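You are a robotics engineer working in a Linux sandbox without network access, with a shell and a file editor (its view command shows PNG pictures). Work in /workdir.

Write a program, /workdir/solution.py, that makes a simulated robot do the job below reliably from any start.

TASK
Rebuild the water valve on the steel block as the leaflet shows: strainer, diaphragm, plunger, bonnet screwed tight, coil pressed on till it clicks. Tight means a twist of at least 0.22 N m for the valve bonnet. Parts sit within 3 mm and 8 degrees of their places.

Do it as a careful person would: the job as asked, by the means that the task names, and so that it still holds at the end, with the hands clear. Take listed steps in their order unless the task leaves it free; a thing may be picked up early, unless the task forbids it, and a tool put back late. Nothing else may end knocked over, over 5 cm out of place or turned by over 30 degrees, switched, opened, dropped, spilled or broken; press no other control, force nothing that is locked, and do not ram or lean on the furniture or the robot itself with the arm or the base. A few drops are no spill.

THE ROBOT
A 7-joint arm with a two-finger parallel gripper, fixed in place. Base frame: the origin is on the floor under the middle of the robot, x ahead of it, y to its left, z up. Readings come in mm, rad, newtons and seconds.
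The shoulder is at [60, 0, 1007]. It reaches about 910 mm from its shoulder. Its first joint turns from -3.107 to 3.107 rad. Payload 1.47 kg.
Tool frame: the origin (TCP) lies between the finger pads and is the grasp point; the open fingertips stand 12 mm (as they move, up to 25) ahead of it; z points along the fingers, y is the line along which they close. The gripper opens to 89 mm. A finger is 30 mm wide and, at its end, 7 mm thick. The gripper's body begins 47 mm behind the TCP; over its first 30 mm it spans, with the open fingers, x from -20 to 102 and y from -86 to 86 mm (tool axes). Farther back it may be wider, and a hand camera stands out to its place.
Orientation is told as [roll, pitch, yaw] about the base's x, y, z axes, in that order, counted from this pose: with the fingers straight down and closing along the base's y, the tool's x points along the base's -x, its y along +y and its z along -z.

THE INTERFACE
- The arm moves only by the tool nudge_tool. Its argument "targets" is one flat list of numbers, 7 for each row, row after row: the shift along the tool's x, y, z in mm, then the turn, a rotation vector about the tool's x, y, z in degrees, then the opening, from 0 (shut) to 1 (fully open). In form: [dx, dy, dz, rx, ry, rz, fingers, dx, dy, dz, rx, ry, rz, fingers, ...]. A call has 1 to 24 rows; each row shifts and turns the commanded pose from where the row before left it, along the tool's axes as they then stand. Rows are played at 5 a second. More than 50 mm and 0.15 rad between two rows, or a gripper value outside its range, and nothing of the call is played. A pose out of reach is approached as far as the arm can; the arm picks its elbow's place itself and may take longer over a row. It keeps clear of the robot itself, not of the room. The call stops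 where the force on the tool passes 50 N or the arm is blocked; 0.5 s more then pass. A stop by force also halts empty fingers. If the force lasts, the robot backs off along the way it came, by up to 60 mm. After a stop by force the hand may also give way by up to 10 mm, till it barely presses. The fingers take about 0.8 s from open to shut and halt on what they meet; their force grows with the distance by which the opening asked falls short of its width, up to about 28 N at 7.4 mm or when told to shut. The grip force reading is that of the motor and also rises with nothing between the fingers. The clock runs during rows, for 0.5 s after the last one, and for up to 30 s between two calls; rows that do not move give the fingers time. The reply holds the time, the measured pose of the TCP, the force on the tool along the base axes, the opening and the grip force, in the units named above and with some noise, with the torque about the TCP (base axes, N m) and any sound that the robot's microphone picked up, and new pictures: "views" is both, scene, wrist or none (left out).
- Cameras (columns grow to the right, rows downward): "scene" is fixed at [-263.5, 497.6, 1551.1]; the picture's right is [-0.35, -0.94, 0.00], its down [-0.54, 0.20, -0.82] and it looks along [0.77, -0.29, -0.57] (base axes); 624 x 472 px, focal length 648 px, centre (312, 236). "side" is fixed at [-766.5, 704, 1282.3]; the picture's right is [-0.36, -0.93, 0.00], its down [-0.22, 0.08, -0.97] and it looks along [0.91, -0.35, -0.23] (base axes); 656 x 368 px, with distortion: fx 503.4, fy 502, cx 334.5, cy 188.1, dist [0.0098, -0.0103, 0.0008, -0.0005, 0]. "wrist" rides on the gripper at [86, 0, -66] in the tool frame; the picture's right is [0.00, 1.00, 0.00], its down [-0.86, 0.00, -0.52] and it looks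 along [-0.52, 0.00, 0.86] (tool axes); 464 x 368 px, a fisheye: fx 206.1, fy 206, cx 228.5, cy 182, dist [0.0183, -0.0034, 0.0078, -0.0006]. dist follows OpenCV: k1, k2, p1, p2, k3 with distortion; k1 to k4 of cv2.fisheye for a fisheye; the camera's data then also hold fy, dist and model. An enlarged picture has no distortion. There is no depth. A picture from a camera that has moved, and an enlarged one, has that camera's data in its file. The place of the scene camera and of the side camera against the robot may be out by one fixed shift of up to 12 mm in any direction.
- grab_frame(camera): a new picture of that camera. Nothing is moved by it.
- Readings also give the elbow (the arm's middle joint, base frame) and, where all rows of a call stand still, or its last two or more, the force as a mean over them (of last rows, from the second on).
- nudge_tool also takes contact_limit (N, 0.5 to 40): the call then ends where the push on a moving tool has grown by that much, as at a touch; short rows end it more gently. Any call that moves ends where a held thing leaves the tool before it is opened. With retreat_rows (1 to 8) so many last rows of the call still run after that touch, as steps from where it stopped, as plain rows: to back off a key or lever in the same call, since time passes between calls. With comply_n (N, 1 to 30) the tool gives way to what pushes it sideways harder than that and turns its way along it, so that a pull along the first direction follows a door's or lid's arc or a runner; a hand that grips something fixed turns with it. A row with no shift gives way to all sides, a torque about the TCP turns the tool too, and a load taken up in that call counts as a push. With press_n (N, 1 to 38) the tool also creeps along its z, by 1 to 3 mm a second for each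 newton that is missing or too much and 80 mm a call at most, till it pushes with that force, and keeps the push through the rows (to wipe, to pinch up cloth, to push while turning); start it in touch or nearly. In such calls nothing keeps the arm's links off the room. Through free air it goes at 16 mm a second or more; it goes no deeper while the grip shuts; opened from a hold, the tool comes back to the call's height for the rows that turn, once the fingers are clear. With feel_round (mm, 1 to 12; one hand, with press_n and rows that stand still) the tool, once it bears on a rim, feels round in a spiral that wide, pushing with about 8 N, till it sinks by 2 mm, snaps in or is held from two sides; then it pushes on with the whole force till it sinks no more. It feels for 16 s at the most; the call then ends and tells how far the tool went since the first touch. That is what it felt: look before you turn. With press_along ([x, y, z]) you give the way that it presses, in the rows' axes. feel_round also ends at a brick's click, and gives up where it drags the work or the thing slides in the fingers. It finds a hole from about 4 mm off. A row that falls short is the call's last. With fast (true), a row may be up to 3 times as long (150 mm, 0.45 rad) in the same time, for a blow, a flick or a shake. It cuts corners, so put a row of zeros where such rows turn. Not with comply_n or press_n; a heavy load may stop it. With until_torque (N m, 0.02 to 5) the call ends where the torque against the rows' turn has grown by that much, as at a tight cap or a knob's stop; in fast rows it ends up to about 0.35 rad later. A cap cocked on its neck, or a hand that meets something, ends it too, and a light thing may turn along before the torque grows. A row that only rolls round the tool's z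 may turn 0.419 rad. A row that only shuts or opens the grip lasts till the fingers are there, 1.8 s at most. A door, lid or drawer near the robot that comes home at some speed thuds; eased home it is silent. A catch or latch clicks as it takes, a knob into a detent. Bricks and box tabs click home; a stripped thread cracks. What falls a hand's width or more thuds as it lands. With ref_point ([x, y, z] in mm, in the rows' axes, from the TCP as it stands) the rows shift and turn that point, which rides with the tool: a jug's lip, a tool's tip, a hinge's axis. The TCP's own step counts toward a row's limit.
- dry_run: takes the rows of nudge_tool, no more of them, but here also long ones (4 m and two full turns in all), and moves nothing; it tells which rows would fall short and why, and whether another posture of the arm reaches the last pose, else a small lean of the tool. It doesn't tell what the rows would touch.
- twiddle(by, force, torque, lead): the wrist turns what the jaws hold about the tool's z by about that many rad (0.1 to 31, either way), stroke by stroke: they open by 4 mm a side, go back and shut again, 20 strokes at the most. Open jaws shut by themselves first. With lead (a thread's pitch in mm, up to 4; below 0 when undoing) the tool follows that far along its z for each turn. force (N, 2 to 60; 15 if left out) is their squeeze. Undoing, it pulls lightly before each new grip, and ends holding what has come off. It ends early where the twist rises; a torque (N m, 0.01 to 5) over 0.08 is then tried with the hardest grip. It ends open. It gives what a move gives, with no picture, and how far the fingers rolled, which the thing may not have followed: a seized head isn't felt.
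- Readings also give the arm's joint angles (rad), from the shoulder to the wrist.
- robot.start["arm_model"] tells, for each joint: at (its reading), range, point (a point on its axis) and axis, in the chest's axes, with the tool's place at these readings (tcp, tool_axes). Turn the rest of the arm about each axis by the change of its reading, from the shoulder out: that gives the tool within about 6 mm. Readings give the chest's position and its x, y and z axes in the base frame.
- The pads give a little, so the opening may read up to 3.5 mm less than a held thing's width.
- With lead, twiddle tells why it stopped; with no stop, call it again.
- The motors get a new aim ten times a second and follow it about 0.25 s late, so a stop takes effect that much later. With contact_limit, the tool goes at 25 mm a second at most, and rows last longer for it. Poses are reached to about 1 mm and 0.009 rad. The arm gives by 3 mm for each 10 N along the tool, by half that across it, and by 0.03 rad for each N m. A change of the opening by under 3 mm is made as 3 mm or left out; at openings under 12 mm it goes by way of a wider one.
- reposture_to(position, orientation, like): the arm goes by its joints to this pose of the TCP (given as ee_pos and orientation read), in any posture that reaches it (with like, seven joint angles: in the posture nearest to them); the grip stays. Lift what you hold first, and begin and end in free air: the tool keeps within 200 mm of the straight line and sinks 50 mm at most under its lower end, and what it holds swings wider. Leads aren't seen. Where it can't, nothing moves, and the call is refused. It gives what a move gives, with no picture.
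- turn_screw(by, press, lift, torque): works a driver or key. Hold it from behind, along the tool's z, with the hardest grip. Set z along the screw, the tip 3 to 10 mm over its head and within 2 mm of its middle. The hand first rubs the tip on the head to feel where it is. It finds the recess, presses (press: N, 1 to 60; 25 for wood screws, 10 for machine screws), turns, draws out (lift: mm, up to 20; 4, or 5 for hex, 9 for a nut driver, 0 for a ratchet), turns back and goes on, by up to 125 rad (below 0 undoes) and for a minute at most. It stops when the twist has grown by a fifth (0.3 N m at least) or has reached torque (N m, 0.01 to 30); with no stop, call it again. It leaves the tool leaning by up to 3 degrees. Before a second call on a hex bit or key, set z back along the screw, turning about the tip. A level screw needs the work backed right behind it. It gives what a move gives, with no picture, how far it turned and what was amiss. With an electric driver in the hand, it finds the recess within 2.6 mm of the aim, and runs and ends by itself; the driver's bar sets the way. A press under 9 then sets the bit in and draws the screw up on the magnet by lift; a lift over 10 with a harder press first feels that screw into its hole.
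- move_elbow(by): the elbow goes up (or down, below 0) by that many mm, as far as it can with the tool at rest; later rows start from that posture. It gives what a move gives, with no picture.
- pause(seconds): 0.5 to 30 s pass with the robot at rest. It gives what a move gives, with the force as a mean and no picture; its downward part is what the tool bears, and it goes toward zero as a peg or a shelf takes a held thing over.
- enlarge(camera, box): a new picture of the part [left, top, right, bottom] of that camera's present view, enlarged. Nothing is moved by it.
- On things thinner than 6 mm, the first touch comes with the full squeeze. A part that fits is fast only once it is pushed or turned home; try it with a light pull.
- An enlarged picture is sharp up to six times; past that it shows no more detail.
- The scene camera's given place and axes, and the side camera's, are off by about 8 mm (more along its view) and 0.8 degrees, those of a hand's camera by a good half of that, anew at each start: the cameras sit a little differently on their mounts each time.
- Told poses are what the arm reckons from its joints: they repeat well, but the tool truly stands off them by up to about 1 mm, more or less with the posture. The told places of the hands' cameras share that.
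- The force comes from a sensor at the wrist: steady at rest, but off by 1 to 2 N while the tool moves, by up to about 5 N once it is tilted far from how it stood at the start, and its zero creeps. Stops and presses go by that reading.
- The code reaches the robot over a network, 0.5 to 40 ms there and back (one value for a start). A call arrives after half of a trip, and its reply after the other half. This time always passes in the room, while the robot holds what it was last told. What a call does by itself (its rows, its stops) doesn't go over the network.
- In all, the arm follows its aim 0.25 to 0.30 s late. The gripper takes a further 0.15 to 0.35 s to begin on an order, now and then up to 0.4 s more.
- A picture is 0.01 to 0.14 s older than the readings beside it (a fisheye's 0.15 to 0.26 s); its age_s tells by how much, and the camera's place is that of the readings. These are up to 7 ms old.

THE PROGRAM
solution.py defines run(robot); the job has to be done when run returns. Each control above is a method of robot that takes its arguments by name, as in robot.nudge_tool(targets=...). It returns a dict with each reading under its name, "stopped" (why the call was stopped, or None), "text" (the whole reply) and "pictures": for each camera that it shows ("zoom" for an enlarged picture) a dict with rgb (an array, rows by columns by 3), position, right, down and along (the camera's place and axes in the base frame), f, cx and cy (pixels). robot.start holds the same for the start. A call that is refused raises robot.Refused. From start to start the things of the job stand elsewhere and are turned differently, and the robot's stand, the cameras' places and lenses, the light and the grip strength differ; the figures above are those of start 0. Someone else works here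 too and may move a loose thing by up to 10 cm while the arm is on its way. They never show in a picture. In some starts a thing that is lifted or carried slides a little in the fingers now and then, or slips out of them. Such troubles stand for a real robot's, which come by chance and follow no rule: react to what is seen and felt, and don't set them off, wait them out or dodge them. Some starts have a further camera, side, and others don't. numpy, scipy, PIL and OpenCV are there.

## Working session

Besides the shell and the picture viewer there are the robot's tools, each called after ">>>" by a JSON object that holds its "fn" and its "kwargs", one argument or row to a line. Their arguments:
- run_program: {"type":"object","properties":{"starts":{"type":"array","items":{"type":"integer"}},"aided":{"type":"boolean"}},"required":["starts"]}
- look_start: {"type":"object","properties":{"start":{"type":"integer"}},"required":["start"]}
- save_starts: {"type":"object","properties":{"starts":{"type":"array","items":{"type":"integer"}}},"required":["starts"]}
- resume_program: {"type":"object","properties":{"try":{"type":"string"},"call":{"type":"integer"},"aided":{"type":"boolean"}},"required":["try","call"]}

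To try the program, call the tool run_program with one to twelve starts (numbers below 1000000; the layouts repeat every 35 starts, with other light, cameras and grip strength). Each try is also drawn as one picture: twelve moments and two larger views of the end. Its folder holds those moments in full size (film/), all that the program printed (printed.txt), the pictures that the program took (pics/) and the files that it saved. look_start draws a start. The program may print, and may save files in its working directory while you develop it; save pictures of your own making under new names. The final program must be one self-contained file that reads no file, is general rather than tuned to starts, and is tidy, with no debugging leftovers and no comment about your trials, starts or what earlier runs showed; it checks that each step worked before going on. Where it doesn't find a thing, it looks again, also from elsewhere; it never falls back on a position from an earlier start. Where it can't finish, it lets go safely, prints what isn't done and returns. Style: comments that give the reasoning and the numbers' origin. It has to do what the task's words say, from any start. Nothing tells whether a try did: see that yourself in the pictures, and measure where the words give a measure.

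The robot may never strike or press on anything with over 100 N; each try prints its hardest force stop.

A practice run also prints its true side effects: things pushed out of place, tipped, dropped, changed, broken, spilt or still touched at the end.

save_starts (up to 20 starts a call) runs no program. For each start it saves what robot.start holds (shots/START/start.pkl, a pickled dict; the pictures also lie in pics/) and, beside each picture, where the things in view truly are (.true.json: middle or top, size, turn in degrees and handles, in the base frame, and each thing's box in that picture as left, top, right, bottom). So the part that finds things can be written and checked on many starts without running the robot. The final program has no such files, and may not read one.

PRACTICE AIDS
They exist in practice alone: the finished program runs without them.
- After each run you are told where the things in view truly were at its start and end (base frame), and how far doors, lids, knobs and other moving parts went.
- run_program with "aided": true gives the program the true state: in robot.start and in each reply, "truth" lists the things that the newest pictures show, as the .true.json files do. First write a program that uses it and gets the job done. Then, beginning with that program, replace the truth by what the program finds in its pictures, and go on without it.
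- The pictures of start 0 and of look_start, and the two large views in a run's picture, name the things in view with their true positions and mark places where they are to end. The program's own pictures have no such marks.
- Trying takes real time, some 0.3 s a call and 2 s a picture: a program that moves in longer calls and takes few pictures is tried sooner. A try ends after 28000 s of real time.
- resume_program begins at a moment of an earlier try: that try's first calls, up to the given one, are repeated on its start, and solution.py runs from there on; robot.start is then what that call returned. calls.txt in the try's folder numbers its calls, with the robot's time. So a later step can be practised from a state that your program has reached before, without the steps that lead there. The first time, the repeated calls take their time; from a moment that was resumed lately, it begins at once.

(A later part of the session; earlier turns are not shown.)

```bash
cd /workdir/src; cat 4_*.py 5_*.py
```

```text
# ---------------------------------------------------------------- the arm

LINK_RADIUS = 65.0  # the links show up to 50 mm in the fixed cameras' pictures; the rest is margin


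class Joints:
    """The arm's own model, to know beforehand where its joints and links would go."""

    def __init__(self, start):
        model = start["arm_model"]
        self.chest = pose_of(start["chest position"], np.array(start["chest axes"], float).T)
        self.at, self.limits = np.array(model["at"]), np.array(model["range"])
        self.points, self.axes = np.array(model["point"], float), unit(np.array(model["axis"], float))
        self.tool = pose_of(model["tcp"], np.array(model["tool_axes"], float).T)
        self.shoulder = carry(self.chest, self.points[0])
        self.span = norm(self.points[3] - self.points[1]) + norm(self.points[5] - self.points[3])

    def forward(self, angles):
        pose, points, axes = self.chest, [], []
        for point, axis, change in zip(self.points, self.axes, angles - self.at):
            points.append(carry(pose, point))
            axes.append(pose[:3, :3] @ axis)
            step = turn(*axis * change)
            step[:3, 3] = point - step[:3, :3] @ point
            pose = pose @ step
        return pose @ self.tool, np.array(points), np.array(axes)

    @staticmethod
    def skeleton(tool, points, axes):
        """Points of the elbow, forearm and wrist such that every link stays within LINK_RADIUS of one.

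        The forearm runs along joint 5's axis. It hangs on the elbow by a bracket that stands 110 mm out
        along joint 4's axis, and at its other end bends aside to reach round joint 6.
        """
        forearm = points[5] - np.outer(np.arange(0, 340, 55), axes[4])
        bracket = np.array([points[3], (points[3] + forearm[5]) / 2, forearm[5], forearm[4]])
        bracket -= np.outer([60, 60, 60, 30], axes[3])
        bend = np.vstack([forearm[:2] + side * axes[5] for side in (-45, 45)])
        return np.vstack([points[2:4], bracket, forearm, bend, carry(tool, np.outer([-170, -225, -280], UP))])

    def solve(self, angles, goal, unused=3.0):
        """The angles and the skeleton that give this pose with the least change, or None.

        Straight, the arm is neither exact nor stiff, so the last few mm of its span stay unused.
        """
        for _ in range(25):
            tool, points, axes = self.forward(angles)
            # A turn counts as the way that it makes at 250 mm, the hand's length.
            error = np.r_[goal[:3, 3] - tool[:3, 3], 250 * cv2.Rodrigues(goal[:3, :3] @ tool[:3, :3].T)[0][:, 0]]
            if norm(error) < 1:
                bent = norm(points[5] - points[1]) < self.span - unused
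                return (angles, self.skeleton(tool, points, axes)) if bent else None
            slopes = np.c_[np.cross(axes, tool[:3, 3] - points), 250 * axes].T
            change = slopes.T @ np.linalg.solve(slopes @ slopes.T + 25 * np.eye(6), error)
            angles = angles + change * min(1, 0.5 / np.abs(change).max())
        return None

    def unwound(self, pose):
        """The angles for a pose with the elbow up and joint 3 near zero, or None."""
        outward = heading(pose[:3, 3] - self.shoulder)
        solved = self.solve(np.array([outward, 0.2, 0, 1.8, 0, 1.2, wrap(outward - np.pi - split(pose)[0])]), pose)
        return solved and solved[0]

    def allowed(self, angles, spare=0.0):
        """Clear of the joints' ends, and of a straight wrist, through which joints 5 and 7 would spin."""
        within = np.abs(angles - self.limits.mean(1)) < np.ptp(self.limits, axis=1) / 2 - 0.15 - spare
        return within.all() and angles[5] > 0.2 + spare


def split(pose):
    """A tool pose as its yaw and the tilt (a rotation vector in the base's axes) that follows the yaw."""
    z, w = Rotation.from_matrix(pose[:3, :3] @ FINGERS_DOWN).as_quat()[2:]
    yaw = 2 * np.arctan2(z, w)
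    return yaw, rotvec(pose @ inv(tool_pose((0, 0, 0), yaw)))


def tool_pose(position, yaw, tilt=(0, 0, 0)):
    return shift(*position) @ turn(*tilt) @ turn(z=yaw) @ pose_of((0, 0, 0), FINGERS_DOWN)


def between(start, goal, step=35.0, swing=0.14, long_way=False):
    """Poses along the straight line to the goal, at most step mm and swing rad apart."""
    (yaw, tilt), (last_yaw, last_tilt) = split(start), split(goal)
    way, spin = goal[:3, 3] - start[:3, 3], wrap(last_yaw - yaw)
    spin -= 2 * np.pi * np.sign(spin) * long_way
    count = int(max(norm(way) / step, (abs(spin) + norm(last_tilt - tilt)) / swing)) + 1
    return [tool_pose(start[:3, 3] + t * way, yaw + t * spin, tilt + t * (last_tilt - tilt))
            for t in np.arange(1, count + 1) / count]


class Arm:
    """The robot's controls in terms of poses."""

    def __init__(self, robot):
        self.robot, self.joints = robot, Joints(robot.start)
        self.mend, self.heard, self.dropped = np.eye(4), "", False
        self.read(robot.start)
        self.lens = View(robot.start["pictures"]["wrist"])
        self.mount = inv(self.tool) @ self.lens.told
        self.aim, self.opening = self.tool, min(self.width, FULL_OPENING)

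    def read(self, reply):
        axes = Rotation.from_euler("xyz", reply["orientation"]).as_matrix() @ FINGERS_DOWN
        self.tool, self.angles = pose_of(reply["ee_pos"], axes), np.array(reply["joint angles"])
        self.width, self.torque = reply["width"], np.array(reply["ft_torque"])
        self.heard += str(reply.get("heard") or "")
        self.dropped |= "left the tool" in (reply["stopped"] or "")
        return reply["stopped"]

    def play(self, poses, **limits):
        """Goes through the poses. Returns why the arm stopped early, or None."""
        for first in range(0, len(poses), 24):
            rows = []
            for pose in poses[first:first + 24]:
                # The robot rounds each row's shift to 0.1 mm; what that leaves out goes into the next row.
                step = inv(self.aim) @ pose
                shifts, turns = np.round(step[:3, 3], 1), np.round(rotvec(step) / DEG, 2)
                self.aim = self.aim @ nudged([*shifts, *turns * DEG])
                rows += [*shifts, *turns, self.opening / FULL_OPENING]
            stopped = self.read(self.robot.nudge_tool(targets=[float(x) for x in rows], **limits))
            if stopped:
                self.aim = self.tool
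                return stopped
        return None

    def move(self, poses):
        """A move through free air that ends at rest, so that readings and pictures agree."""
        stopped = self.play(poses + poses[-1:] * 2)
        if stopped:
            raise Upset(f"the move was stopped ({stopped})")
        # Rows count from the robot's own aim. Beyond its usual error, that aim is not where ours is.
        gap = inv(self.aim) @ self.tool
        if norm(gap[:3, 3]) > 1.5 or norm(rotvec(gap)) > 0.012:
            self.aim = self.tool

    def feel(self, *goals, force, step=2.0):
        """Creeps through the goals till the push has grown by force. Returns whether it did."""
        poses = [pose for a, b in zip((self.aim, *goals), goals) for pose in between(a, b, step)]
        stopped = self.play(poses, contact_limit=force)
        if stopped and "as much as was asked" not in stopped:
            raise Upset(f"the move was stopped ({stopped})")
        return bool(stopped)

    def raise_elbow(self):
        """Loops of the hand let the elbow drift sideways, and joints 1 and 3 towards their ends.

        Joint 2 keeps its sign as the elbow rises. With the wrong sign, joint 3 would go to its end and not to zero.
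        """
        up = self.joints.unwound(self.aim)
        if abs(self.angles[2]) > 0.45 and abs(self.angles[1]) > 0.25 and up is not None and up[1] * self.angles[1] > 0:
            with suppress(self.robot.Refused):
                self.read(self.robot.move_elbow(by=250))
            self.move([self.aim])

    def reposture(self, goal):
        """Raises the elbow, and goes by the joints to the goal in the unwound posture."""
        angles = Rotation.from_matrix(goal[:3, :3] @ FINGERS_DOWN).as_euler("xyz")
        with suppress(self.robot.Refused):
            self.read(self.robot.move_elbow(by=250))
        with suppress(self.robot.Refused):
            self.read(self.robot.reposture_to(position=goal[:3, 3].tolist(), orientation=angles.tolist(),
                                              like=self.joints.unwound(goal).tolist()))
            self.aim = goal
        self.move([self.aim])

    def back_off(self, distance):
        """Draws the hand back along the fingers, as far of the distance as the arm reaches."""
        poses = between(self.aim, self.aim @ shift(z=-distance), 6)
        self.move([self.aim] + [pose for pose in poses if self.joints.solve(self.angles, pose)])

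    def corrected(self, goal):
        """The aim that brings the tool, as it now stands off its aim, to the goal."""
        return shift(*self.aim[:3, 3] - self.tool[:3, 3]) @ goal

    def got_to(self, poses):
        """Which pose of a turn the tool has come to."""
        return np.argmin([norm(rotvec(inv(pose) @ self.tool)) for pose in poses])

    def set_opening(self, opening):
        self.opening = float(np.clip(opening, 0, FULL_OPENING))
        self.play([self.aim])

    def view(self, picture):
        """The told places of camera and hand stray from each other by up to 1.5 mm. Grips need them as one body."""
        view = View(picture, self.mend, fingers_at(self.tool, self.width))
        view.told = self.tool @ self.mount
        return view

    def look(self):
        return self.view(self.robot.grab_frame(camera="wrist")["pictures"]["wrist"])

    def zoom(self, point, radius):
        """An enlarged picture of what lies within radius of the point."""
        camera = self.tool @ self.mount @ self.mend
        middle = self.lens.project(np.asarray(point), camera)
        half = np.clip(self.lens.focal[0] * radius / norm(point - camera[:3, 3]), 24, 125)
        middle = np.clip(middle, half, self.lens.size - half)
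        box = [int(x) for x in (*middle - half, *middle + half)]
        return self.view(self.robot.enlarge(camera="wrist", box=box)["pictures"]["zoom"])


# ---------------------------------------------------------------- the bench

OVERVIEW = 335.0  # TCP over the table at which the fingertips clear a standing A3 leaflet
SURE = 0.55  # share of its edges that must show for a thing to count as found: chance gives up to a third
SEEN = 0.42  # the share for a thing that is partly hidden, or whose shiny walls drown its edges
CERTAIN = 0.64  # the share that no look-alike gives: an empty seat's rings are good for 0.53, its part for 0.7 at least


def asides(lean):
    """The ways in which a hand may lean: away from the robot, or 1 rad to either side of that."""
    return (0, 1, -1) if lean else (0,)


class Bench:
    """What stands where, how it is found, and how the hand gets about without touching it."""

    def __init__(self, robot):
        self.robot, self.arm = robot, Arm(robot)
        self.body, self.board, self.parts = valve_body(), parts_board(), valve_parts()
        self.table = self.leaflet = self.clutter = self.lost_at = None
        self.fitted = self.body.riders  # the parts that sit in the valve
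        self.valve_lost = False
        # The part in the fingers, and its pose in the tool's frame: now, and when it was gripped or last slid.
        self.held = self.in_hand = self.as_gripped = self.held_width = self.taken_from = None

    # Getting about

    def things(self, *but):
        everything = [self.body, self.board, self.leaflet, *self.parts]
        return [thing for thing in everything if thing and thing.pose is not None and thing not in but]

    def screens(self, *but):
        """The things that may hide another's edges, and whose places are known well enough to say where."""
        return self.things(self.board, self.leaflet, *but)

    def distance(self, points, *but):
        """From each point to the nearest thing; what is held does not count."""
        gaps = [points[..., 2] - self.table] + [thing.distance(points) for thing in self.things(self.held, *but)]
        if self.clutter is not None:
            gaps.append(self.clutter.query(points, distance_upper_bound=150)[0] - 25)
        return np.min(gaps, axis=0)

    def clearance(self, poses, opening, *but, load=np.zeros((0, 3))):
        """The hand's least distance from everything at each pose, with a load given in the tool's frame."""
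        skin = np.vstack([hand_skin(opening), load])
        return self.distance(np.array([carry(pose, skin) for pose in poses]), *but).min(1)

    def links_clear(self, skeleton):
        return self.distance(skeleton).min() > LINK_RADIUS

    def reachable(self, pose, planned=False):
        """Whether the arm can hold a pose, whichever way the wrist rolls there.

        By the time a planned pose is needed the elbow will have moved, so it must leave some to spare.
        """
        further = shift(*5 * planned * unit(pose[:3, 3] - self.arm.joints.shoulder))
        solved = self.arm.joints.solve(self.arm.angles, further @ pose)
        if solved is None or not self.links_clear(solved[1]):
            return False
        return self.arm.joints.allowed(np.r_[solved[0][:6], wrap(solved[0][6])], 0.4 * planned)

    def drawn_in(self, pose):
        """The pose, brought nearer to the robot as far as it must be to be reached."""
        inward = unit((self.arm.joints.shoulder - pose[:3, 3]) * (1, 1, 0))
        for mm in range(0, 200, 15):
            if self.arm.joints.solve(self.arm.angles, shift(*inward * mm) @ pose):
                return shift(*inward * (mm + 10 * (mm > 0))) @ pose
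        return pose

    def passable(self, poses):
        angles, joints = self.arm.angles, self.arm.joints
        free = False  # the arm may start close to a joint's end, but must not go back there
        for pose in poses:
            solved = joints.solve(angles, pose, unused=1)  # or an arm that ended a hair too far out could not leave
            if solved is None or not self.links_clear(solved[1]) or free and not joints.allowed(solved[0]):
                return False
            angles, free = solved[0], joints.allowed(solved[0])
        return free

    def load(self):
        return carry(self.in_hand, self.held.skin) if self.held else np.zeros((0, 3))

    def headroom(self, pose):
        """How far the hand and its load are above the tallest of the things that may be pushed into their way."""
        tops = [self.table + part.height + BOARD_FLOOR for part in self.parts if part is not self.held]
        tops += [carry(part.pose, part.skin)[:, 2].max() for part in self.fitted]
        return carry(pose, np.vstack([hand_skin(self.arm.width), self.load()]))[:, 2].min() - max(tops)

    def route(self, goal, opening):
        """The legs of the lowest clear way to the goal (up, across, down), or None. Low, as a part may drop."""
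        start, load = self.arm.aim, self.load()
        here, there = self.clearance([start, goal], opening, load=load)
        if there < 2 or not self.reachable(goal):
            return None
        margin, rooms = min(15, here - 1, there - 1), (self.headroom(start), self.headroom(goal))
        levels = [5, 20, max(*rooms, 35), 70, 130, OVERVIEW - 95]
        if self.held:  # from one low place to another, it need clear only what is known to be in between
            levels = [*np.arange(max(rooms), 0, 12), *levels]
        if norm((goal - start)[:2, 3]) < 20 and norm(rotvec(inv(start) @ goal)) < 0.4:
            levels.insert(0, min(rooms))  # a small correction needs no climb
        for level in levels:
            raised = [self.drawn_in(shift(z=level - room) @ pose) if level > room + 0.5 else pose
                      for pose, room in zip((start, goal), rooms)]
            stops = [start, *raised, goal]
            for long_way in False, True:
                legs = [between(stops[i], stops[i + 1], long_way=long_way and i == 1) for i in range(3)]
                fine = [between(stops[i], stops[i + 1], 12, 0.1, long_way and i == 1) for i in range(3)]
                if self.passable(sum(legs, [])):
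                    if self.clearance(sum(fine, []), opening, load=load).min() > margin:
                        return legs
                    break
        return None

    def travel(self, goal):
        """Goes to the goal. Returns False, unmoved, if there is no clear way."""
        arm, legs = self.arm, self.route(goal, self.arm.width)
        if legs is None:
            return False
        for leg in legs:
            step = inv(arm.aim) @ leg[-1]
            # Going down among things, it feels its way. A big turn would upset the force's reading.
            if self.headroom(leg[-1]) < min(30, self.headroom(arm.aim) - 1) and norm(rotvec(step)) < 0.4:
                if arm.feel(*leg, force=8, step=5):
                    raise Upset("the hand met something on its way down")
                arm.move(leg[-1:])
            elif norm(step[:3, 3]) > 0.1 or norm(rotvec(step)) > 0.001:
                arm.move(leg)
        if self.headroom(goal) > 0 and not self.held:
            arm.raise_elbow()
        return True

    def unwind(self):
        """Joints 1 and 3 can wind up against each other.

        With the upper arm upright they share one axis. So from there, high over the table,
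        they unwind on a short way inward while the rest of the arm hardly moves.
        """
        arm, shoulder = self.arm, self.arm.joints.shoulder
        if abs(arm.angles[2]) > 0.8:
            outward, roll = heading(arm.aim[:3, 3] - shoulder), np.clip(arm.angles[6], -2, 2)
            foot = shift(*shoulder[:2], self.table + OVERVIEW + 30) @ turn(z=outward)
            poses = [foot @ tool_pose((radius, 0, 0), -np.pi - roll) for radius in range(340, 560, 10)]
            upright = np.argmin([abs(arm.joints.unwound(pose)[1]) for pose in poses])
            if self.travel(poses[upright]):
                arm.reposture(poses[max(upright - 5, 0)])

    def viewpoint(self, point, distance, roll, lean=0.0, aside=0.0):
        """A tool pose that shows the point clear of the fingers.

        roll is about the last joint's angle. The tool leans so as to point away from the robot,
        which gains reach, or aside of that way.
        """
        outward = heading(point - self.arm.joints.shoulder)
        tilt = carry(turn(z=outward + aside), np.array([0, -lean, 0]))
        pose = tool_pose((0, 0, 0), outward - np.pi - roll, tilt)
        # The picture is free from 20 degrees behind the tool's z to the fingers at 40: aim at the middle.
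        seen = CAMERA_AT + distance * np.array([-np.sin(10 * DEG), 0, np.cos(10 * DEG)])
        return self.drawn_in(shift(*point - carry(pose, seen)) @ pose)

    def visit(self, viewpoints):
        """Goes to the first of the poses that has a clear way to it and, being only for a look, room to spare."""
        return any(self.clearance([pose], self.arm.width)[0] > 15 and self.travel(pose) for pose in viewpoints)

    def go_look(self, point, distance, roll, lean=0.0):
        """Returns False, unmoved, if there is no clear way to such a viewpoint."""
        return self.visit(self.viewpoint(point, distance, roll, lean, aside) for aside in asides(lean))

    def rolls(self):
        """Rolls of the wrist to look with: the present one first, then ever more different ones."""
        now = np.clip(self.arm.angles[6], -2.5, 2.5)
        return [now] + sorted(np.linspace(-2.4, 2.4, 5), key=lambda roll: abs(abs(roll - now) - 1.8))

    # Finding the board, the block and the leaflet

    def locate_board(self):
        """From the start's pictures, else from a sweep of the hand round the robot."""
        arm, pictures = self.arm, self.robot.start["pictures"]
        views = [View(pictures[name]) for name in ("wrist", "scene", "side") if name in pictures]
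        shoulder = arm.joints.shoulder
        first = heading(arm.tool[:3, 3] - shoulder)
        height = max(arm.tool[2, 3], shoulder[2]) + 90
        for swing in 0, 0.5, 1.0, 0.4, -0.2, -0.7, -1.2, None:
            for view in views:
                self.board.pose = find_board(view)
                if self.board.pose is not None and norm(self.board.pose[:3, 3] - shoulder) < 1000:
                    self.table = self.board.pose[2, 3]
                    return
            if swing is not None:
                arm.move(between(arm.aim, shift(z=height - arm.aim[2, 3]) @ arm.aim))
                place = np.r_[carry(turn(z=first + swing), np.array([420, 0, 0]))[:2] + shoulder[:2], height]
                roll = np.clip(arm.angles[6], -1.8, 1.8)
                arm.move(between(arm.aim, tool_pose(place, first + swing - np.pi - roll)))
                views = [arm.look(), View(self.robot.grab_frame(camera="scene")["pictures"]["scene"])]
        raise GiveUp("the parts board is nowhere to be seen")

    def overview(self, point):
        """Two stereo pairs, facing opposite ways, from high over the point."""
        arm, pairs = self.arm, []
        rise = self.table + OVERVIEW - arm.aim[2, 3]
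        if rise > 0 and self.leaflet is None:
            arm.move(between(arm.aim, self.drawn_in(shift(z=rise) @ arm.aim)))
        self.unwind()
        for roll in sorted((-np.pi / 2, np.pi / 2), key=lambda r: abs(r - arm.angles[6])):
            pose = self.viewpoint(np.r_[point[:2], self.table], 400, roll)
            if self.travel(self.drawn_in(shift(z=self.table + OVERVIEW - pose[2, 3]) @ pose)):
                first = arm.look()
                inward = unit((arm.joints.shoulder - arm.aim[:3, 3]) * (1, 1, 0))
                arm.move(between(arm.aim, shift(*35 * inward) @ arm.aim))
                pairs.append((first, arm.look()))
        return pairs

    def map_obstacles(self, pairs):
        """Whatever stands taller than the valve's own things is to be kept clear of."""
        points = np.vstack([np.zeros((0, 3))] + [stereo_points(*pair) for pair in pairs])
        points = points[(points[:, 2] > self.table + 20) & (points[:, 2] < self.table + OVERVIEW - 60)]
        for thing in self.body, self.board:
            if thing.pose is not None:
                aside = norm((points - thing.pose[:3, 3])[:, :2], axis=1)
                points = points[(thing.distance(points) > 25) & (aside > 90)]
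        self.leaflet = leaning_sheet(points, self.table, self.board.pose[:3, 3])
        points = points[points[:, 2] > self.table + 75]
        if self.leaflet:
            points = points[self.leaflet.distance(points) > 15]
        if len(points):  # a lone point is a mismatch
            points = points[cKDTree(points).query_ball_point(points, 25, return_length=True) > 4]
        self.clutter = cKDTree(points) if len(points) else None

    def lookouts(self, point):
        """Overviews from over the point, and then from further round it."""
        for offset in (0, 0), (0, 200), (150, 0), (0, -200), (-150, 0):
            yield self.overview(point[:2] + offset)

    def find_body(self, views):
        """Searches the table for the steel block and checks the best finds from above. Returns its pose or None."""
        stances, found = [turn(z=yaw) for yaw in circle(48)[:24]], []
        for view in views:
            cells = np.r_[view.eye[:2], self.table] + grid(490, 140)
            cells = cells[view.inside(view.project(cells), 20)]
            cells = cells[norm(cells - self.arm.joints.shoulder, axis=1) < 950]
            for _, guess in search(view, self.body, stances, cells, 70, 7)[:3]:
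                for flip in 0, np.pi:  # the block alone looks the same both ways round
                    found.append(fit([view], self.body, guess @ turn(z=flip), [8, 8, 12, .01, .01, .08], 8))
        for guess, _ in sorted(found, key=lambda entry: -entry[1])[:4]:
            height = self.arm.tool[2, 3] + 66 - guess[2, 3]
            if self.go_look(guess[:3, 3], height, self.rolls()[0]):
                view = self.arm.zoom(guess[:3, 3], 130)
                pose, share = max((self.refit_body(view, guess @ turn(z=flip)) for flip in (0, np.pi)),
                                  key=lambda entry: entry[1])
                if share > SURE:
                    return shift(*pose[:3, 3]) @ turn(z=heading(pose[:3, 0]))
        return None

    def refit_body(self, view, guess):
        """The body's pose in one view, from a guess that may be some 20 mm and 8 degrees out."""
        stances = [pose_of((0, 0, dz), guess[:3, :3]) @ turn(z=0.04 * k) for dz in (-12, 0, 12) for k in range(-3, 4)]
        others = self.screens(self.body)
        for _, guess in search(view, self.body, stances, [guess[:3, 3]], 27, 3, others):
            return fit([view], self.body, guess, [8, 8, 8, .012, .012, .05], 4, others)
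        return guess, 0.0

    def calibrate(self, overviews):
        """Finds how the camera really sits on the hand: the block must be in one place from all sides.

        Rolling the wrist shows the camera's place across the tool, leaning it the place along it.
        """
        arm, body, matches, tips = self.arm, self.body, [], []
        middle = carry(body.pose, np.array([-10, 0, 40]))
        side = np.sign(arm.angles[6]) or 1
        for roll, lean, distance in ((2.3, 0, 210), (1.5, 28, 170), (0.5, 0, 160), (-0.5, 28, 170),
                                     (-1.4, 14, 200), (-2.3, 0, 165)):
            if self.go_look(middle, distance, side * roll, lean * DEG):
                view = arm.zoom(middle, 80)
                pose, share = self.refit_body(view, body.pose)
                if share < SEEN:
                    raise Upset("the valve is not where it was")
                matches.append(Match(view, body, pose, 1.5))
        if len(matches) < 4:
            raise Upset("there are too few clear views of the valve")
        self.reconcile(matches, tips)
        # Those views hardly tell a camera that is swung round the block from a block that is turned.
        # The fingertips do: they stand evenly about the tool's axis.
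        for view in overviews:
            pose, share = fit([view], view.fingers[0], view.fingers[0].pose, [2, 2, 2, .02, .02, .02], 2.5)
            if share > 0.3:
                tips.append(Match(view, view.fingers[0], pose, 1.5))
        self.reconcile(matches, tips)
        self.table = self.board.pose[2, 3] = body.pose[2, 3]

    def reconcile(self, matches, tips):
        """Corrects the block's pose and the camera's mount by the matches of the block and of the fingertips."""
        def misses(values):
            change, blur = nudged(values[6:12]), shift(values[12], 0, values[13])
            return ([match.misses(self.body.pose @ nudged(values[:6]), change) for match in matches]
                    + [match.misses(match.view.fingers[0].pose @ blur, change) for match in tips])

        # The block lies flat on the table; the mount is good to some 8 mm and half a degree.
        # Blur thins the dark fingers, so that both seem shifted alike along the tool's x and z.
        doubt, values = np.array([20, 20, 20, 1e-4, 1e-4, .05, 8, 8, 8, .015, .015, .015, 2, 2]), np.zeros(14)
        for noise in 40, 10, 3, 2:
            values = adjust(lambda v: np.concatenate(misses(v)), doubt, values, noise)
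        # The arm's own error leaves up to 1 mm between the views; twice that means that the block was moved.
        for pixels, match in zip(misses(values), matches):
            if np.percentile(np.abs(pixels), 75) > 2 * match.view.scale(self.body.pose[:3, 3] + 40 * UP):
                raise Upset("the views of the valve do not agree")
        self.body.pose = self.body.pose @ nudged(values[:6])
        self.arm.mend[:] = self.arm.mend @ nudged(values[6:12])

    def get_bearings(self):
        self.arm.set_opening(FULL_OPENING)
        self.arm.raise_elbow()
        if self.board.pose is None:
            self.locate_board()
        pairs, self.body.pose = [], None
        for fresh in self.lookouts(self.board.pose[:3, 3]):
            pairs += fresh
            for first, _ in fresh:  # seen from straight above, the board tells the table's height better
                pose = find_board(first)
                if pose is not None and norm(pose[:2, 3] - self.board.pose[:2, 3]) < 150:
                    self.board.pose, self.table = pose, pose[2, 3]
            self.map_obstacles(pairs)
            self.body.pose = self.find_body([first for first, _ in fresh])
            if self.body.pose is not None:
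                self.calibrate(chain(*fresh))
                return self.map_obstacles(pairs)
        raise GiveUp("the valve on its steel block is nowhere to be seen")
```

```bash
cd /workdir/src; cat 6_*.py
```

```text
# ---------------------------------------------------------------- finding the parts

SEAT_DOUBT = [2, 2, 2, .06, .06, .1]  # how far a part that was put in may be off its seat, along and round x, y, z
SMALL = 25.0  # the size under which a part has rings much like those of an empty seat


def level_frame(pose):
    """The frame of a lying part: z along its axis, y level, x downward."""
    y = unit(np.cross(UP, pose[:3, 2]))
    return pose_of(pose[:3, 3], np.c_[np.cross(y, pose[:3, 2]), y, pose[:3, 2]])


def is_lying(pose):
    return abs(pose[2, 2]) < 0.8


def spaced(poses, gap):
    """Those of the poses that are not within gap of an earlier one."""
    kept = []
    for pose in poses:
        if all(norm((pose - other)[:2, 3]) > gap for other in kept):
            kept.append(pose)
    return kept


class Finder(Bench):
    """Finds and measures the parts: loose, in the fingers, and in the valve."""

    def loose(self):
        return [part for part in self.parts if part not in self.fitted and part is not self.held]

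    def lose(self, part):
        """The part has to be found anew, and is doubted a little more where it seemed to be."""
        self.lost_at, part.pose = part.middle(), None
        part.mirages.append(self.lost_at)

    def ground(self, point):
        """The height of what lies under a point: the board's floor, the valve's foot, the block or the table."""
        for thing, slab in (self.board, 0), (self.body, 1), (self.body, 0):
            box, (x, y, _) = thing.solids[slab], carry(inv(thing.pose), point)
            if box.low[0] < x < box.high[0] and box.low[1] < y < box.high[1]:
                return self.table + box.high[2]
        return self.table

    def ports(self):
        """The floors of the inlet and the chamber, where a part that falls may be caught."""
        return [self.body.pose @ part.seat for part in self.parts[:2]]

    def fit_resting(self, view, part, guess, reach):
        """Fits a part that keeps its stance and its height: that fixes its distance from one camera."""
        others = self.screens(part)
        if is_lying(guess):
            return fit([view], part, guess, [.5, 3, 3, .15, .04, .3], reach, others, level_frame(guess))
        return fit([view], part, guess, [3, 3, .3, .015, .015, .1], reach, others)

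    def turn_key(self, view, part, pose, others):
        """The pose turned about the part's axis to where its tab or terminal, faint as it is, shows best."""
        turned = [pose @ spin for spin in part.spins(2)]
        return max(turned, key=lambda guess: evidence(view, part.key, guess, others, miss=0.5))

    def close_up(self, part, pose):
        return self.arm.zoom(part.middle(pose), part.size + 16)

    def measure(self, part, guess, view=None):
        """A close look at a loose part within 12 mm of the guess. Returns its pose and share."""
        view, middle = view or self.close_up(part, guess), part.middle(guess)
        others = self.screens(part)
        yaws = (-.2, -.1, 0, .1, .2) if is_lying(guess) else (0,)
        stances = [turn(z=yaw) @ shift(*-middle) @ guess @ spin for yaw in yaws for spin in part.spins(20)]
        tries = [self.fit_resting(view, part, pose, 1.5)
                 for _, pose in [(0, guess)] + search(view, part, stances, [middle], 12, 1, others)]
        pose, share = max(tries, key=lambda entry: entry[1])
        if part.repeat:
            tries = [self.fit_resting(view, part, self.turn_key(view, part, way, others), 1.0)
                     for way in part.ways_up(pose)]
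            pose, share = max(tries, key=lambda entry: evidence(view, part, entry[0], others, miss=1))
        if share < SURE:  # a part that fell may be propped on something
            propped, better = fit([view], part, pose, [2, 2, 2, .15, .15, .15], 2.5, others, shift(*middle))
            pose, share = (propped, better) if better > SURE + 0.05 else (pose, share)
        return pose, share

    def fit_any_way(self, views, part, floor):
        """The pose and share of a part that is propped or wedged near a point of the floor: every tilt is tried.

        Among so many tries some fit the rings of other things. So the part's colour must show
        where it should, and a part that has none must at least be clear of those things.
        """
        def refit(guess):
            return fit(views, part, guess, [3, 3, 3, .15, .15, .15], 2, others, shift(*part.middle(guess)))

        def likely(guess):
            if not part.colour:
                return self.distance(carry(guess, part.skin), part).min() > -2
            shown = [view.read(mask, view.traced(part.paint, guess, others)[1]) for view, mask in zip(views, masks)]
            return np.hstack(shown).sum() > 2 + 0.6 * np.hstack(shown).size

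        masks = [view.colour(part.colour) for view in views if part.colour]
        others, tries = self.screens(part), []
        for tip in range(0, 181 if max(part.tips) > 90 else 91, 15):  # the plunger is the same either way up
            for _, pose in search(views[0], part, part.stances(tip), [floor], 12, 1.5, others):
                middle = part.middle(pose)
                sight = np.outer((1, 0, 0), unit(middle - views[0].eye))
                for view in views[1:]:  # this one tells where the part is along the first one's line of sight
                    for _, pose in search(view, part, [shift(*-middle) @ pose], [middle], 24, 1.5, others, sight):
                        middle = part.middle(pose)
                pose, share = refit(pose)
                if part.repeat and share > SEEN:
                    pose, share = refit(self.turn_key(views[0], part, pose, others))
                if likely(pose):
                    tries.append((sum(evidence(view, part, pose, others, miss=1) for view in views), pose, share))
        return max(tries, key=lambda entry: entry[0])[1:] if tries else (shift(*floor), 0.0)

    def check_stance(self, part, views, poses):
        """Height and lean were taken for granted in each view's pose. Two views together tell them."""
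        middle = crossing([view.eye for view in views], [part.middle(pose) for pose in poses])
        guess = shift(*middle - part.middle(poses[-1])) @ poses[-1]
        pose, share = fit(views, part, guess, [2, 2, 2, .1, .1, .1], 1.5, self.screens(part), shift(*middle))
        # The two views are good to about 0.7 mm and 1.5 degrees; it takes three times that to count.
        rise, lean = part.middle(pose)[2] - part.middle(poses[-1])[2], norm(pose[:3, 2] - poses[-1][:3, 2])
        if share > SEEN and (abs(rise) > 2.1 or lean > 4.5 * DEG):
            part.pose = pose
            raise Upset(f"the {part.name} does not rest as it seemed to")

    def cells_for(self, part, view, centre):
        """The squares of ground, 35 mm wide, on which the view may show the part."""
        cells = np.r_[centre[:2], self.table] + grid(175, 35)
        cells = cells[view.inside(view.project(cells)) & (norm(cells - self.arm.joints.shoulder, axis=1) < 900)]
        if part.colour:
            side = int(45 * view.scale(centre))
            amount = cv2.boxFilter(view.colour(part.colour).astype(np.float32), -1, (side, side))
            cells = cells[view.read(amount, view.project(cells + 15 * UP)) > 0.005]
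        return [np.r_[cell[:2], height] for cell in cells
                for height in {self.ground(cell + corner) for corner in grid(35, 35)}]

    def leads(self, part, tip, view, cells):
        """Where a view may show the part in one stance, each as (score, pose)."""
        others, step = self.screens(part), 2.5 if part.size < SMALL else 3.5
        for score, pose in search(view, part, part.stances(tip), cells, 17.5, step, others)[:12]:
            skin = carry(pose, part.skin)
            grounded = abs(skin[:, 2].min() - self.ground(part.middle(pose))) < 2
            if grounded and all(other.distance(skin).min() > -3 for other in others):
                pose, share = self.fit_resting(view, part, pose, 2.5)
                yield score + share - part.doubt_at(pose), pose

    def hunt(self, part, wide, centre, tiled=False):
        """Searches a wide view for a part in every stance, and checks the best leads close up.

        Tiled, it searches up to nine enlarged pieces of that view, which is slower but shows three times as much.
        """
        cells = np.reshape(self.cells_for(part, wide, centre), (-1, 3))
        tiles = np.round((cells - centre)[:, :2] / 140) * tiled
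        groups = [cells[(tiles == tile).all(1)] for tile in np.unique(tiles, axis=0)]
        views = [self.arm.zoom(group.mean(0), 70 + part.size) if tiled else wide for group in groups]
        finds, wood = [], wide.colour("wood")

        def worth(pose, share):
            # The empty socket has rings like the plunger. That mirrors the wood in its wall, but not in its top.
            skin = carry(pose, part.skin)
            wooden = wide.read(wood, wide.project(skin[skin[:, 2] > skin[:, 2].max() - 1])).mean() > 0.7
            return 0.0 if wooden and part.name == "plunger" else share - part.doubt_at(pose)

        for tip in (0, *part.tips):
            leads = [lead for view, group in zip(views, groups) for lead in self.leads(part, tip, view, group)]
            leads.sort(key=lambda entry: -entry[0])
            for guess in spaced([pose for score, pose in leads if score > 0.6], 6)[:4]:
                pose, share = self.measure(part, guess)
                finds.append((worth(pose, share), pose))
                if finds[-1][0] > CERTAIN:
                    return pose
        # It may rest in none of its usual ways: where it half fitted, or in the valve.
        finds.sort(key=lambda entry: -entry[0])
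        middles = [part.middle(pose) for share, pose in finds if tiled or share > SEEN]
        floors = spaced([shift(*middle[:2], self.ground(middle)) for middle in middles], 12)[:4]
        for floor in [pose[:3, 3] for pose in floors + self.ports() * tiled]:
            if wide.inside(wide.project(floor)):
                pose, share = self.fit_any_way([self.close_up(part, shift(*floor))], part, floor)
                if worth(pose, share) > CERTAIN:
                    return pose
        return finds[0][1] if finds and finds[0][0] > SEEN else None

    def in_sight(self, part, view, least):
        """Whether this share of the part, at least, is not hidden behind other things."""
        shown = view.traced(part, part.pose, self.screens(part))[0]
        return len(shown) > least * len(part.outline(part.pose, view.eye))

    def review(self, view, centre):
        """Checks every loose part that is in plain view, and hunts for the missing ones."""
        for part in self.loose():
            if part.pose is not None and view.inside(view.project(part.middle()), 20):
                if self.in_sight(part, view, 0.6):
                    pose, share = self.fit_resting(view, part, part.pose, 1.5)
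                    if share < SURE:
                        pose, share = self.measure(part, part.pose)
                    part.pose = pose if share > SEEN else None
        # The plunger's rings would match the bigger parts too, so those are ruled out first.
        for part in sorted(self.loose(), key=lambda part: (not part.colour, -part.size)):
            if part.pose is None:
                part.pose = self.hunt(part, view, centre)

    def track_board(self, view):
        """The outline gives its place, the socket which way round it lies. If that is hidden, as it was."""
        def worth(pose):
            share = fit([view], self.board, pose, [3, 3, .1, 0, 0, 0], 3, self.screens())[1]
            return share + 0.1 * pose[:3, 0] @ self.board.pose[:3, 0]

        board = find_board(view, self.table)
        if board is not None:
            self.board.pose = max(board, board @ turn(z=np.pi), key=worth)

    def survey(self, part):
        """Looks from more and more places till the part is found."""
        board, body = self.board.pose[:3, 3], self.body.pose[:3, 3]
        last = board if part.pose is None and self.lost_at is None else self.lost_at
        last = np.r_[(part.middle() if part.pose is not None else last)[:2], self.table]
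        first = board if norm(last - board) < 130 else last
        wider = [(board + body) / 2 + carry(turn(z=angle), np.array([240, 0, 0])) for angle in circle(6)]
        for count, centre in enumerate([first, first, board, body, (board + body) / 2, *wider]):
            if any(self.go_look(centre, 280, roll) for roll in self.rolls()[count % 2:]):
                view = self.arm.zoom(centre, 185)
                self.track_board(view)
                self.review(view, centre)
                if part.pose is None:
                    part.pose = self.hunt(part, view, centre, tiled=True)
            if part.pose is not None and (count or all(other.pose is not None for other in self.loose())):
                return
        raise Upset(f"the {part.name} is nowhere to be seen")

    def track_body(self, radius=80):
        """Measures the valve afresh in this posture of the arm, whose own small errors then cancel."""
        view, others = self.arm.zoom(self.body.pose[:3, 3] + 30 * UP, radius), self.screens(self.body)
        pose, share = fit([view], self.body, self.body.pose, [1.5, 1.5, .3, 0, 0, .01], 2.5, others)
        if share < SURE:
            moved, better = self.refit_body(view, self.body.pose)
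            if better > share + 0.1:
                # Sliding it along the line of sight onto the table takes out what one view cannot tell.
                ray = moved[:3, 3] - view.eye
                moved = shift(*ray * (self.table - moved[2, 3]) / ray[2]) @ moved
                pose, share = fit([view], self.body, moved, [1.5, 1.5, .3, .005, .005, .01], 2.5, others)
        if share < SEEN:
            self.valve_lost = True
            raise Upset("the valve is not where it was")
        self.move_body(pose)

    def refind_body(self):
        for fresh in self.lookouts(self.body.pose[:3, 3]):
            pose = self.find_body([first for first, _ in fresh])
            if pose is not None:
                self.valve_lost = False
                self.move_body(pose)
                return self.track_body(130)
        raise GiveUp("the valve on its steel block is nowhere to be seen")

    def move_body(self, pose):
        """The block stays flat on the table, and what is fitted goes with it."""
        pose = shift(*pose[:2, 3], self.table) @ turn(z=heading(pose[:3, 0]))
        for part in self.fitted:
            part.pose = pose @ inv(self.body.pose) @ part.pose
        self.body.pose = pose

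    def holding(self):
        """Whether the grip is still the one that was taken; a soft part creeps by a few tenths."""
        return not self.arm.dropped and abs(self.arm.width - self.held_width) < 2

    def see_in_hand(self):
        """Measures how the held part sits between the pads.

        One camera tells little along its line of sight. So the part is taken to be as it was gripped,
        unless its picture has clearly changed as it would by sliding down the pads and swinging about y.
        """
        arm, part = self.arm, self.held
        guess = arm.tool @ self.as_gripped
        view = self.close_up(part, guess)
        across = unit(np.cross(arm.tool[:3, 1], -UP))
        down = np.cross(across, arm.tool[:3, 1])
        pads = pose_of(carry(arm.tool, (fingertip(arm.width) - 8) * UP), np.c_[across, arm.tool[:3, 1], down])
        others, spin = self.screens(part, self.body), 0.05 if part.repeat > np.pi else 0.01
        pose, share = fit([view], part, guess, [.6, 1, .3, .008, .012, spin], 1.5, others, pads)
        plane = np.array([0.15 * across, down, pads[:3, 1]])  # 2 mm up to 18 mm down, and 1.5 mm across
        for swings, doubt in ([0], .012), (range(-28, 29, 4), .05):  # the simpler change first
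            stances = [turn(*pads[:3, 1] * swing * DEG) @ shift(*-pads[:3, 3]) @ guess for swing in swings]
            for _, slid in search(view, part, stances, [pads[:3, 3] + 8 * down], 10.5, 1, others, plane):
                slid, better = fit([view], part, slid, [.4, 1, 2, .008, doubt, spin], 1.5, others, pads)
                change = view.project(carry(slid, part.skin)) - view.project(carry(pose, part.skin))
                if better > share + 0.08 and norm(change, axis=1).mean() > view.scale(pads[:3, 3]):
                    pose, share, self.as_gripped = slid, better, inv(arm.tool) @ slid
        if share < 0.3 or not self.holding():
            raise Upset(f"the {part.name} is not as it was in the fingers")
        part.pose, self.in_hand = pose, inv(arm.tool) @ pose

    def fit_seated(self, views, part, home):
        """The pose and share of a part that is at home, or up to 8 mm above it, or turned, or upside down."""
        others = self.screens(part)
        tries = [fit(views, part, shift(z=rise) @ home, SEAT_DOUBT, 2.5, others) for rise in (0, 3, 7)]
        pose, share = max(tries, key=lambda entry: entry[1])
        if part.repeat:
            # It was the right way up when it was taken, so the other way must fit clearly better to count.
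            for way, lead in zip(part.ways_up(pose), (0, 0.08)):
                turned, better = fit(views, part, self.turn_key(views[0], part, way, others), SEAT_DOUBT, 2.5, others)
                pose, share = (turned, better) if better > share + lead else (pose, share)
        return pose, share

    def seated(self, part, seat, turn_limit):
        """Whether the part is at this pose in the body's frame, judged from two sides.

        If it is found near there, its pose is kept either way.
        """
        arm, views = self.arm, []
        part.pose = self.body.pose @ seat
        middle = part.middle()
        # One view from above and a slanting one. It takes some 28 degrees between them to tell the height.
        for distance, lean in (170, 0), (150, 30 * DEG):
            poses = [self.viewpoint(middle, distance, roll, lean, aside)
                     for roll, aside in product(self.rolls(), asides(lean))]
            for view in views:
                poses.sort(key=lambda pose: max(unit(carry(pose, CAMERA_AT) - middle) @ unit(view.eye - middle),
                                                np.cos(28 * DEG)))
            if not self.visit(poses):
                raise Upset(f"there is no clear view of the {part.name}")
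            before = self.body.pose
            self.track_body(95)
            for view in views:  # the earlier view keeps its place against the valve
                view.told = self.body.pose @ inv(before) @ view.told
            views.append(arm.zoom(part.middle(self.body.pose @ seat), part.size + 12))
        home = self.body.pose @ seat
        pose, share = self.fit_seated(views, part, home)
        found = share > (CERTAIN if part.size < SMALL else SEEN)
        if not found:
            pose, share = self.fit_any_way(views, part, home[:3, 3])
            found = share > CERTAIN
        part.pose, self.lost_at = pose if found else None, home[:3, 3]
        off = inv(home) @ pose
        x, y, z = part.middle(off) - part.middle(np.eye(4))
        turned = part.repeat and abs(wrap(heading(off[:3, 0]), part.repeat)) > turn_limit
        # Two thirds of the task's 3 mm and 8 degrees; the rest is left for the error of measuring.
        return found and np.hypot(x, y) < 2 and -3 < z < 2 and tilt_of(off) < 5.3 * DEG and not turned
```

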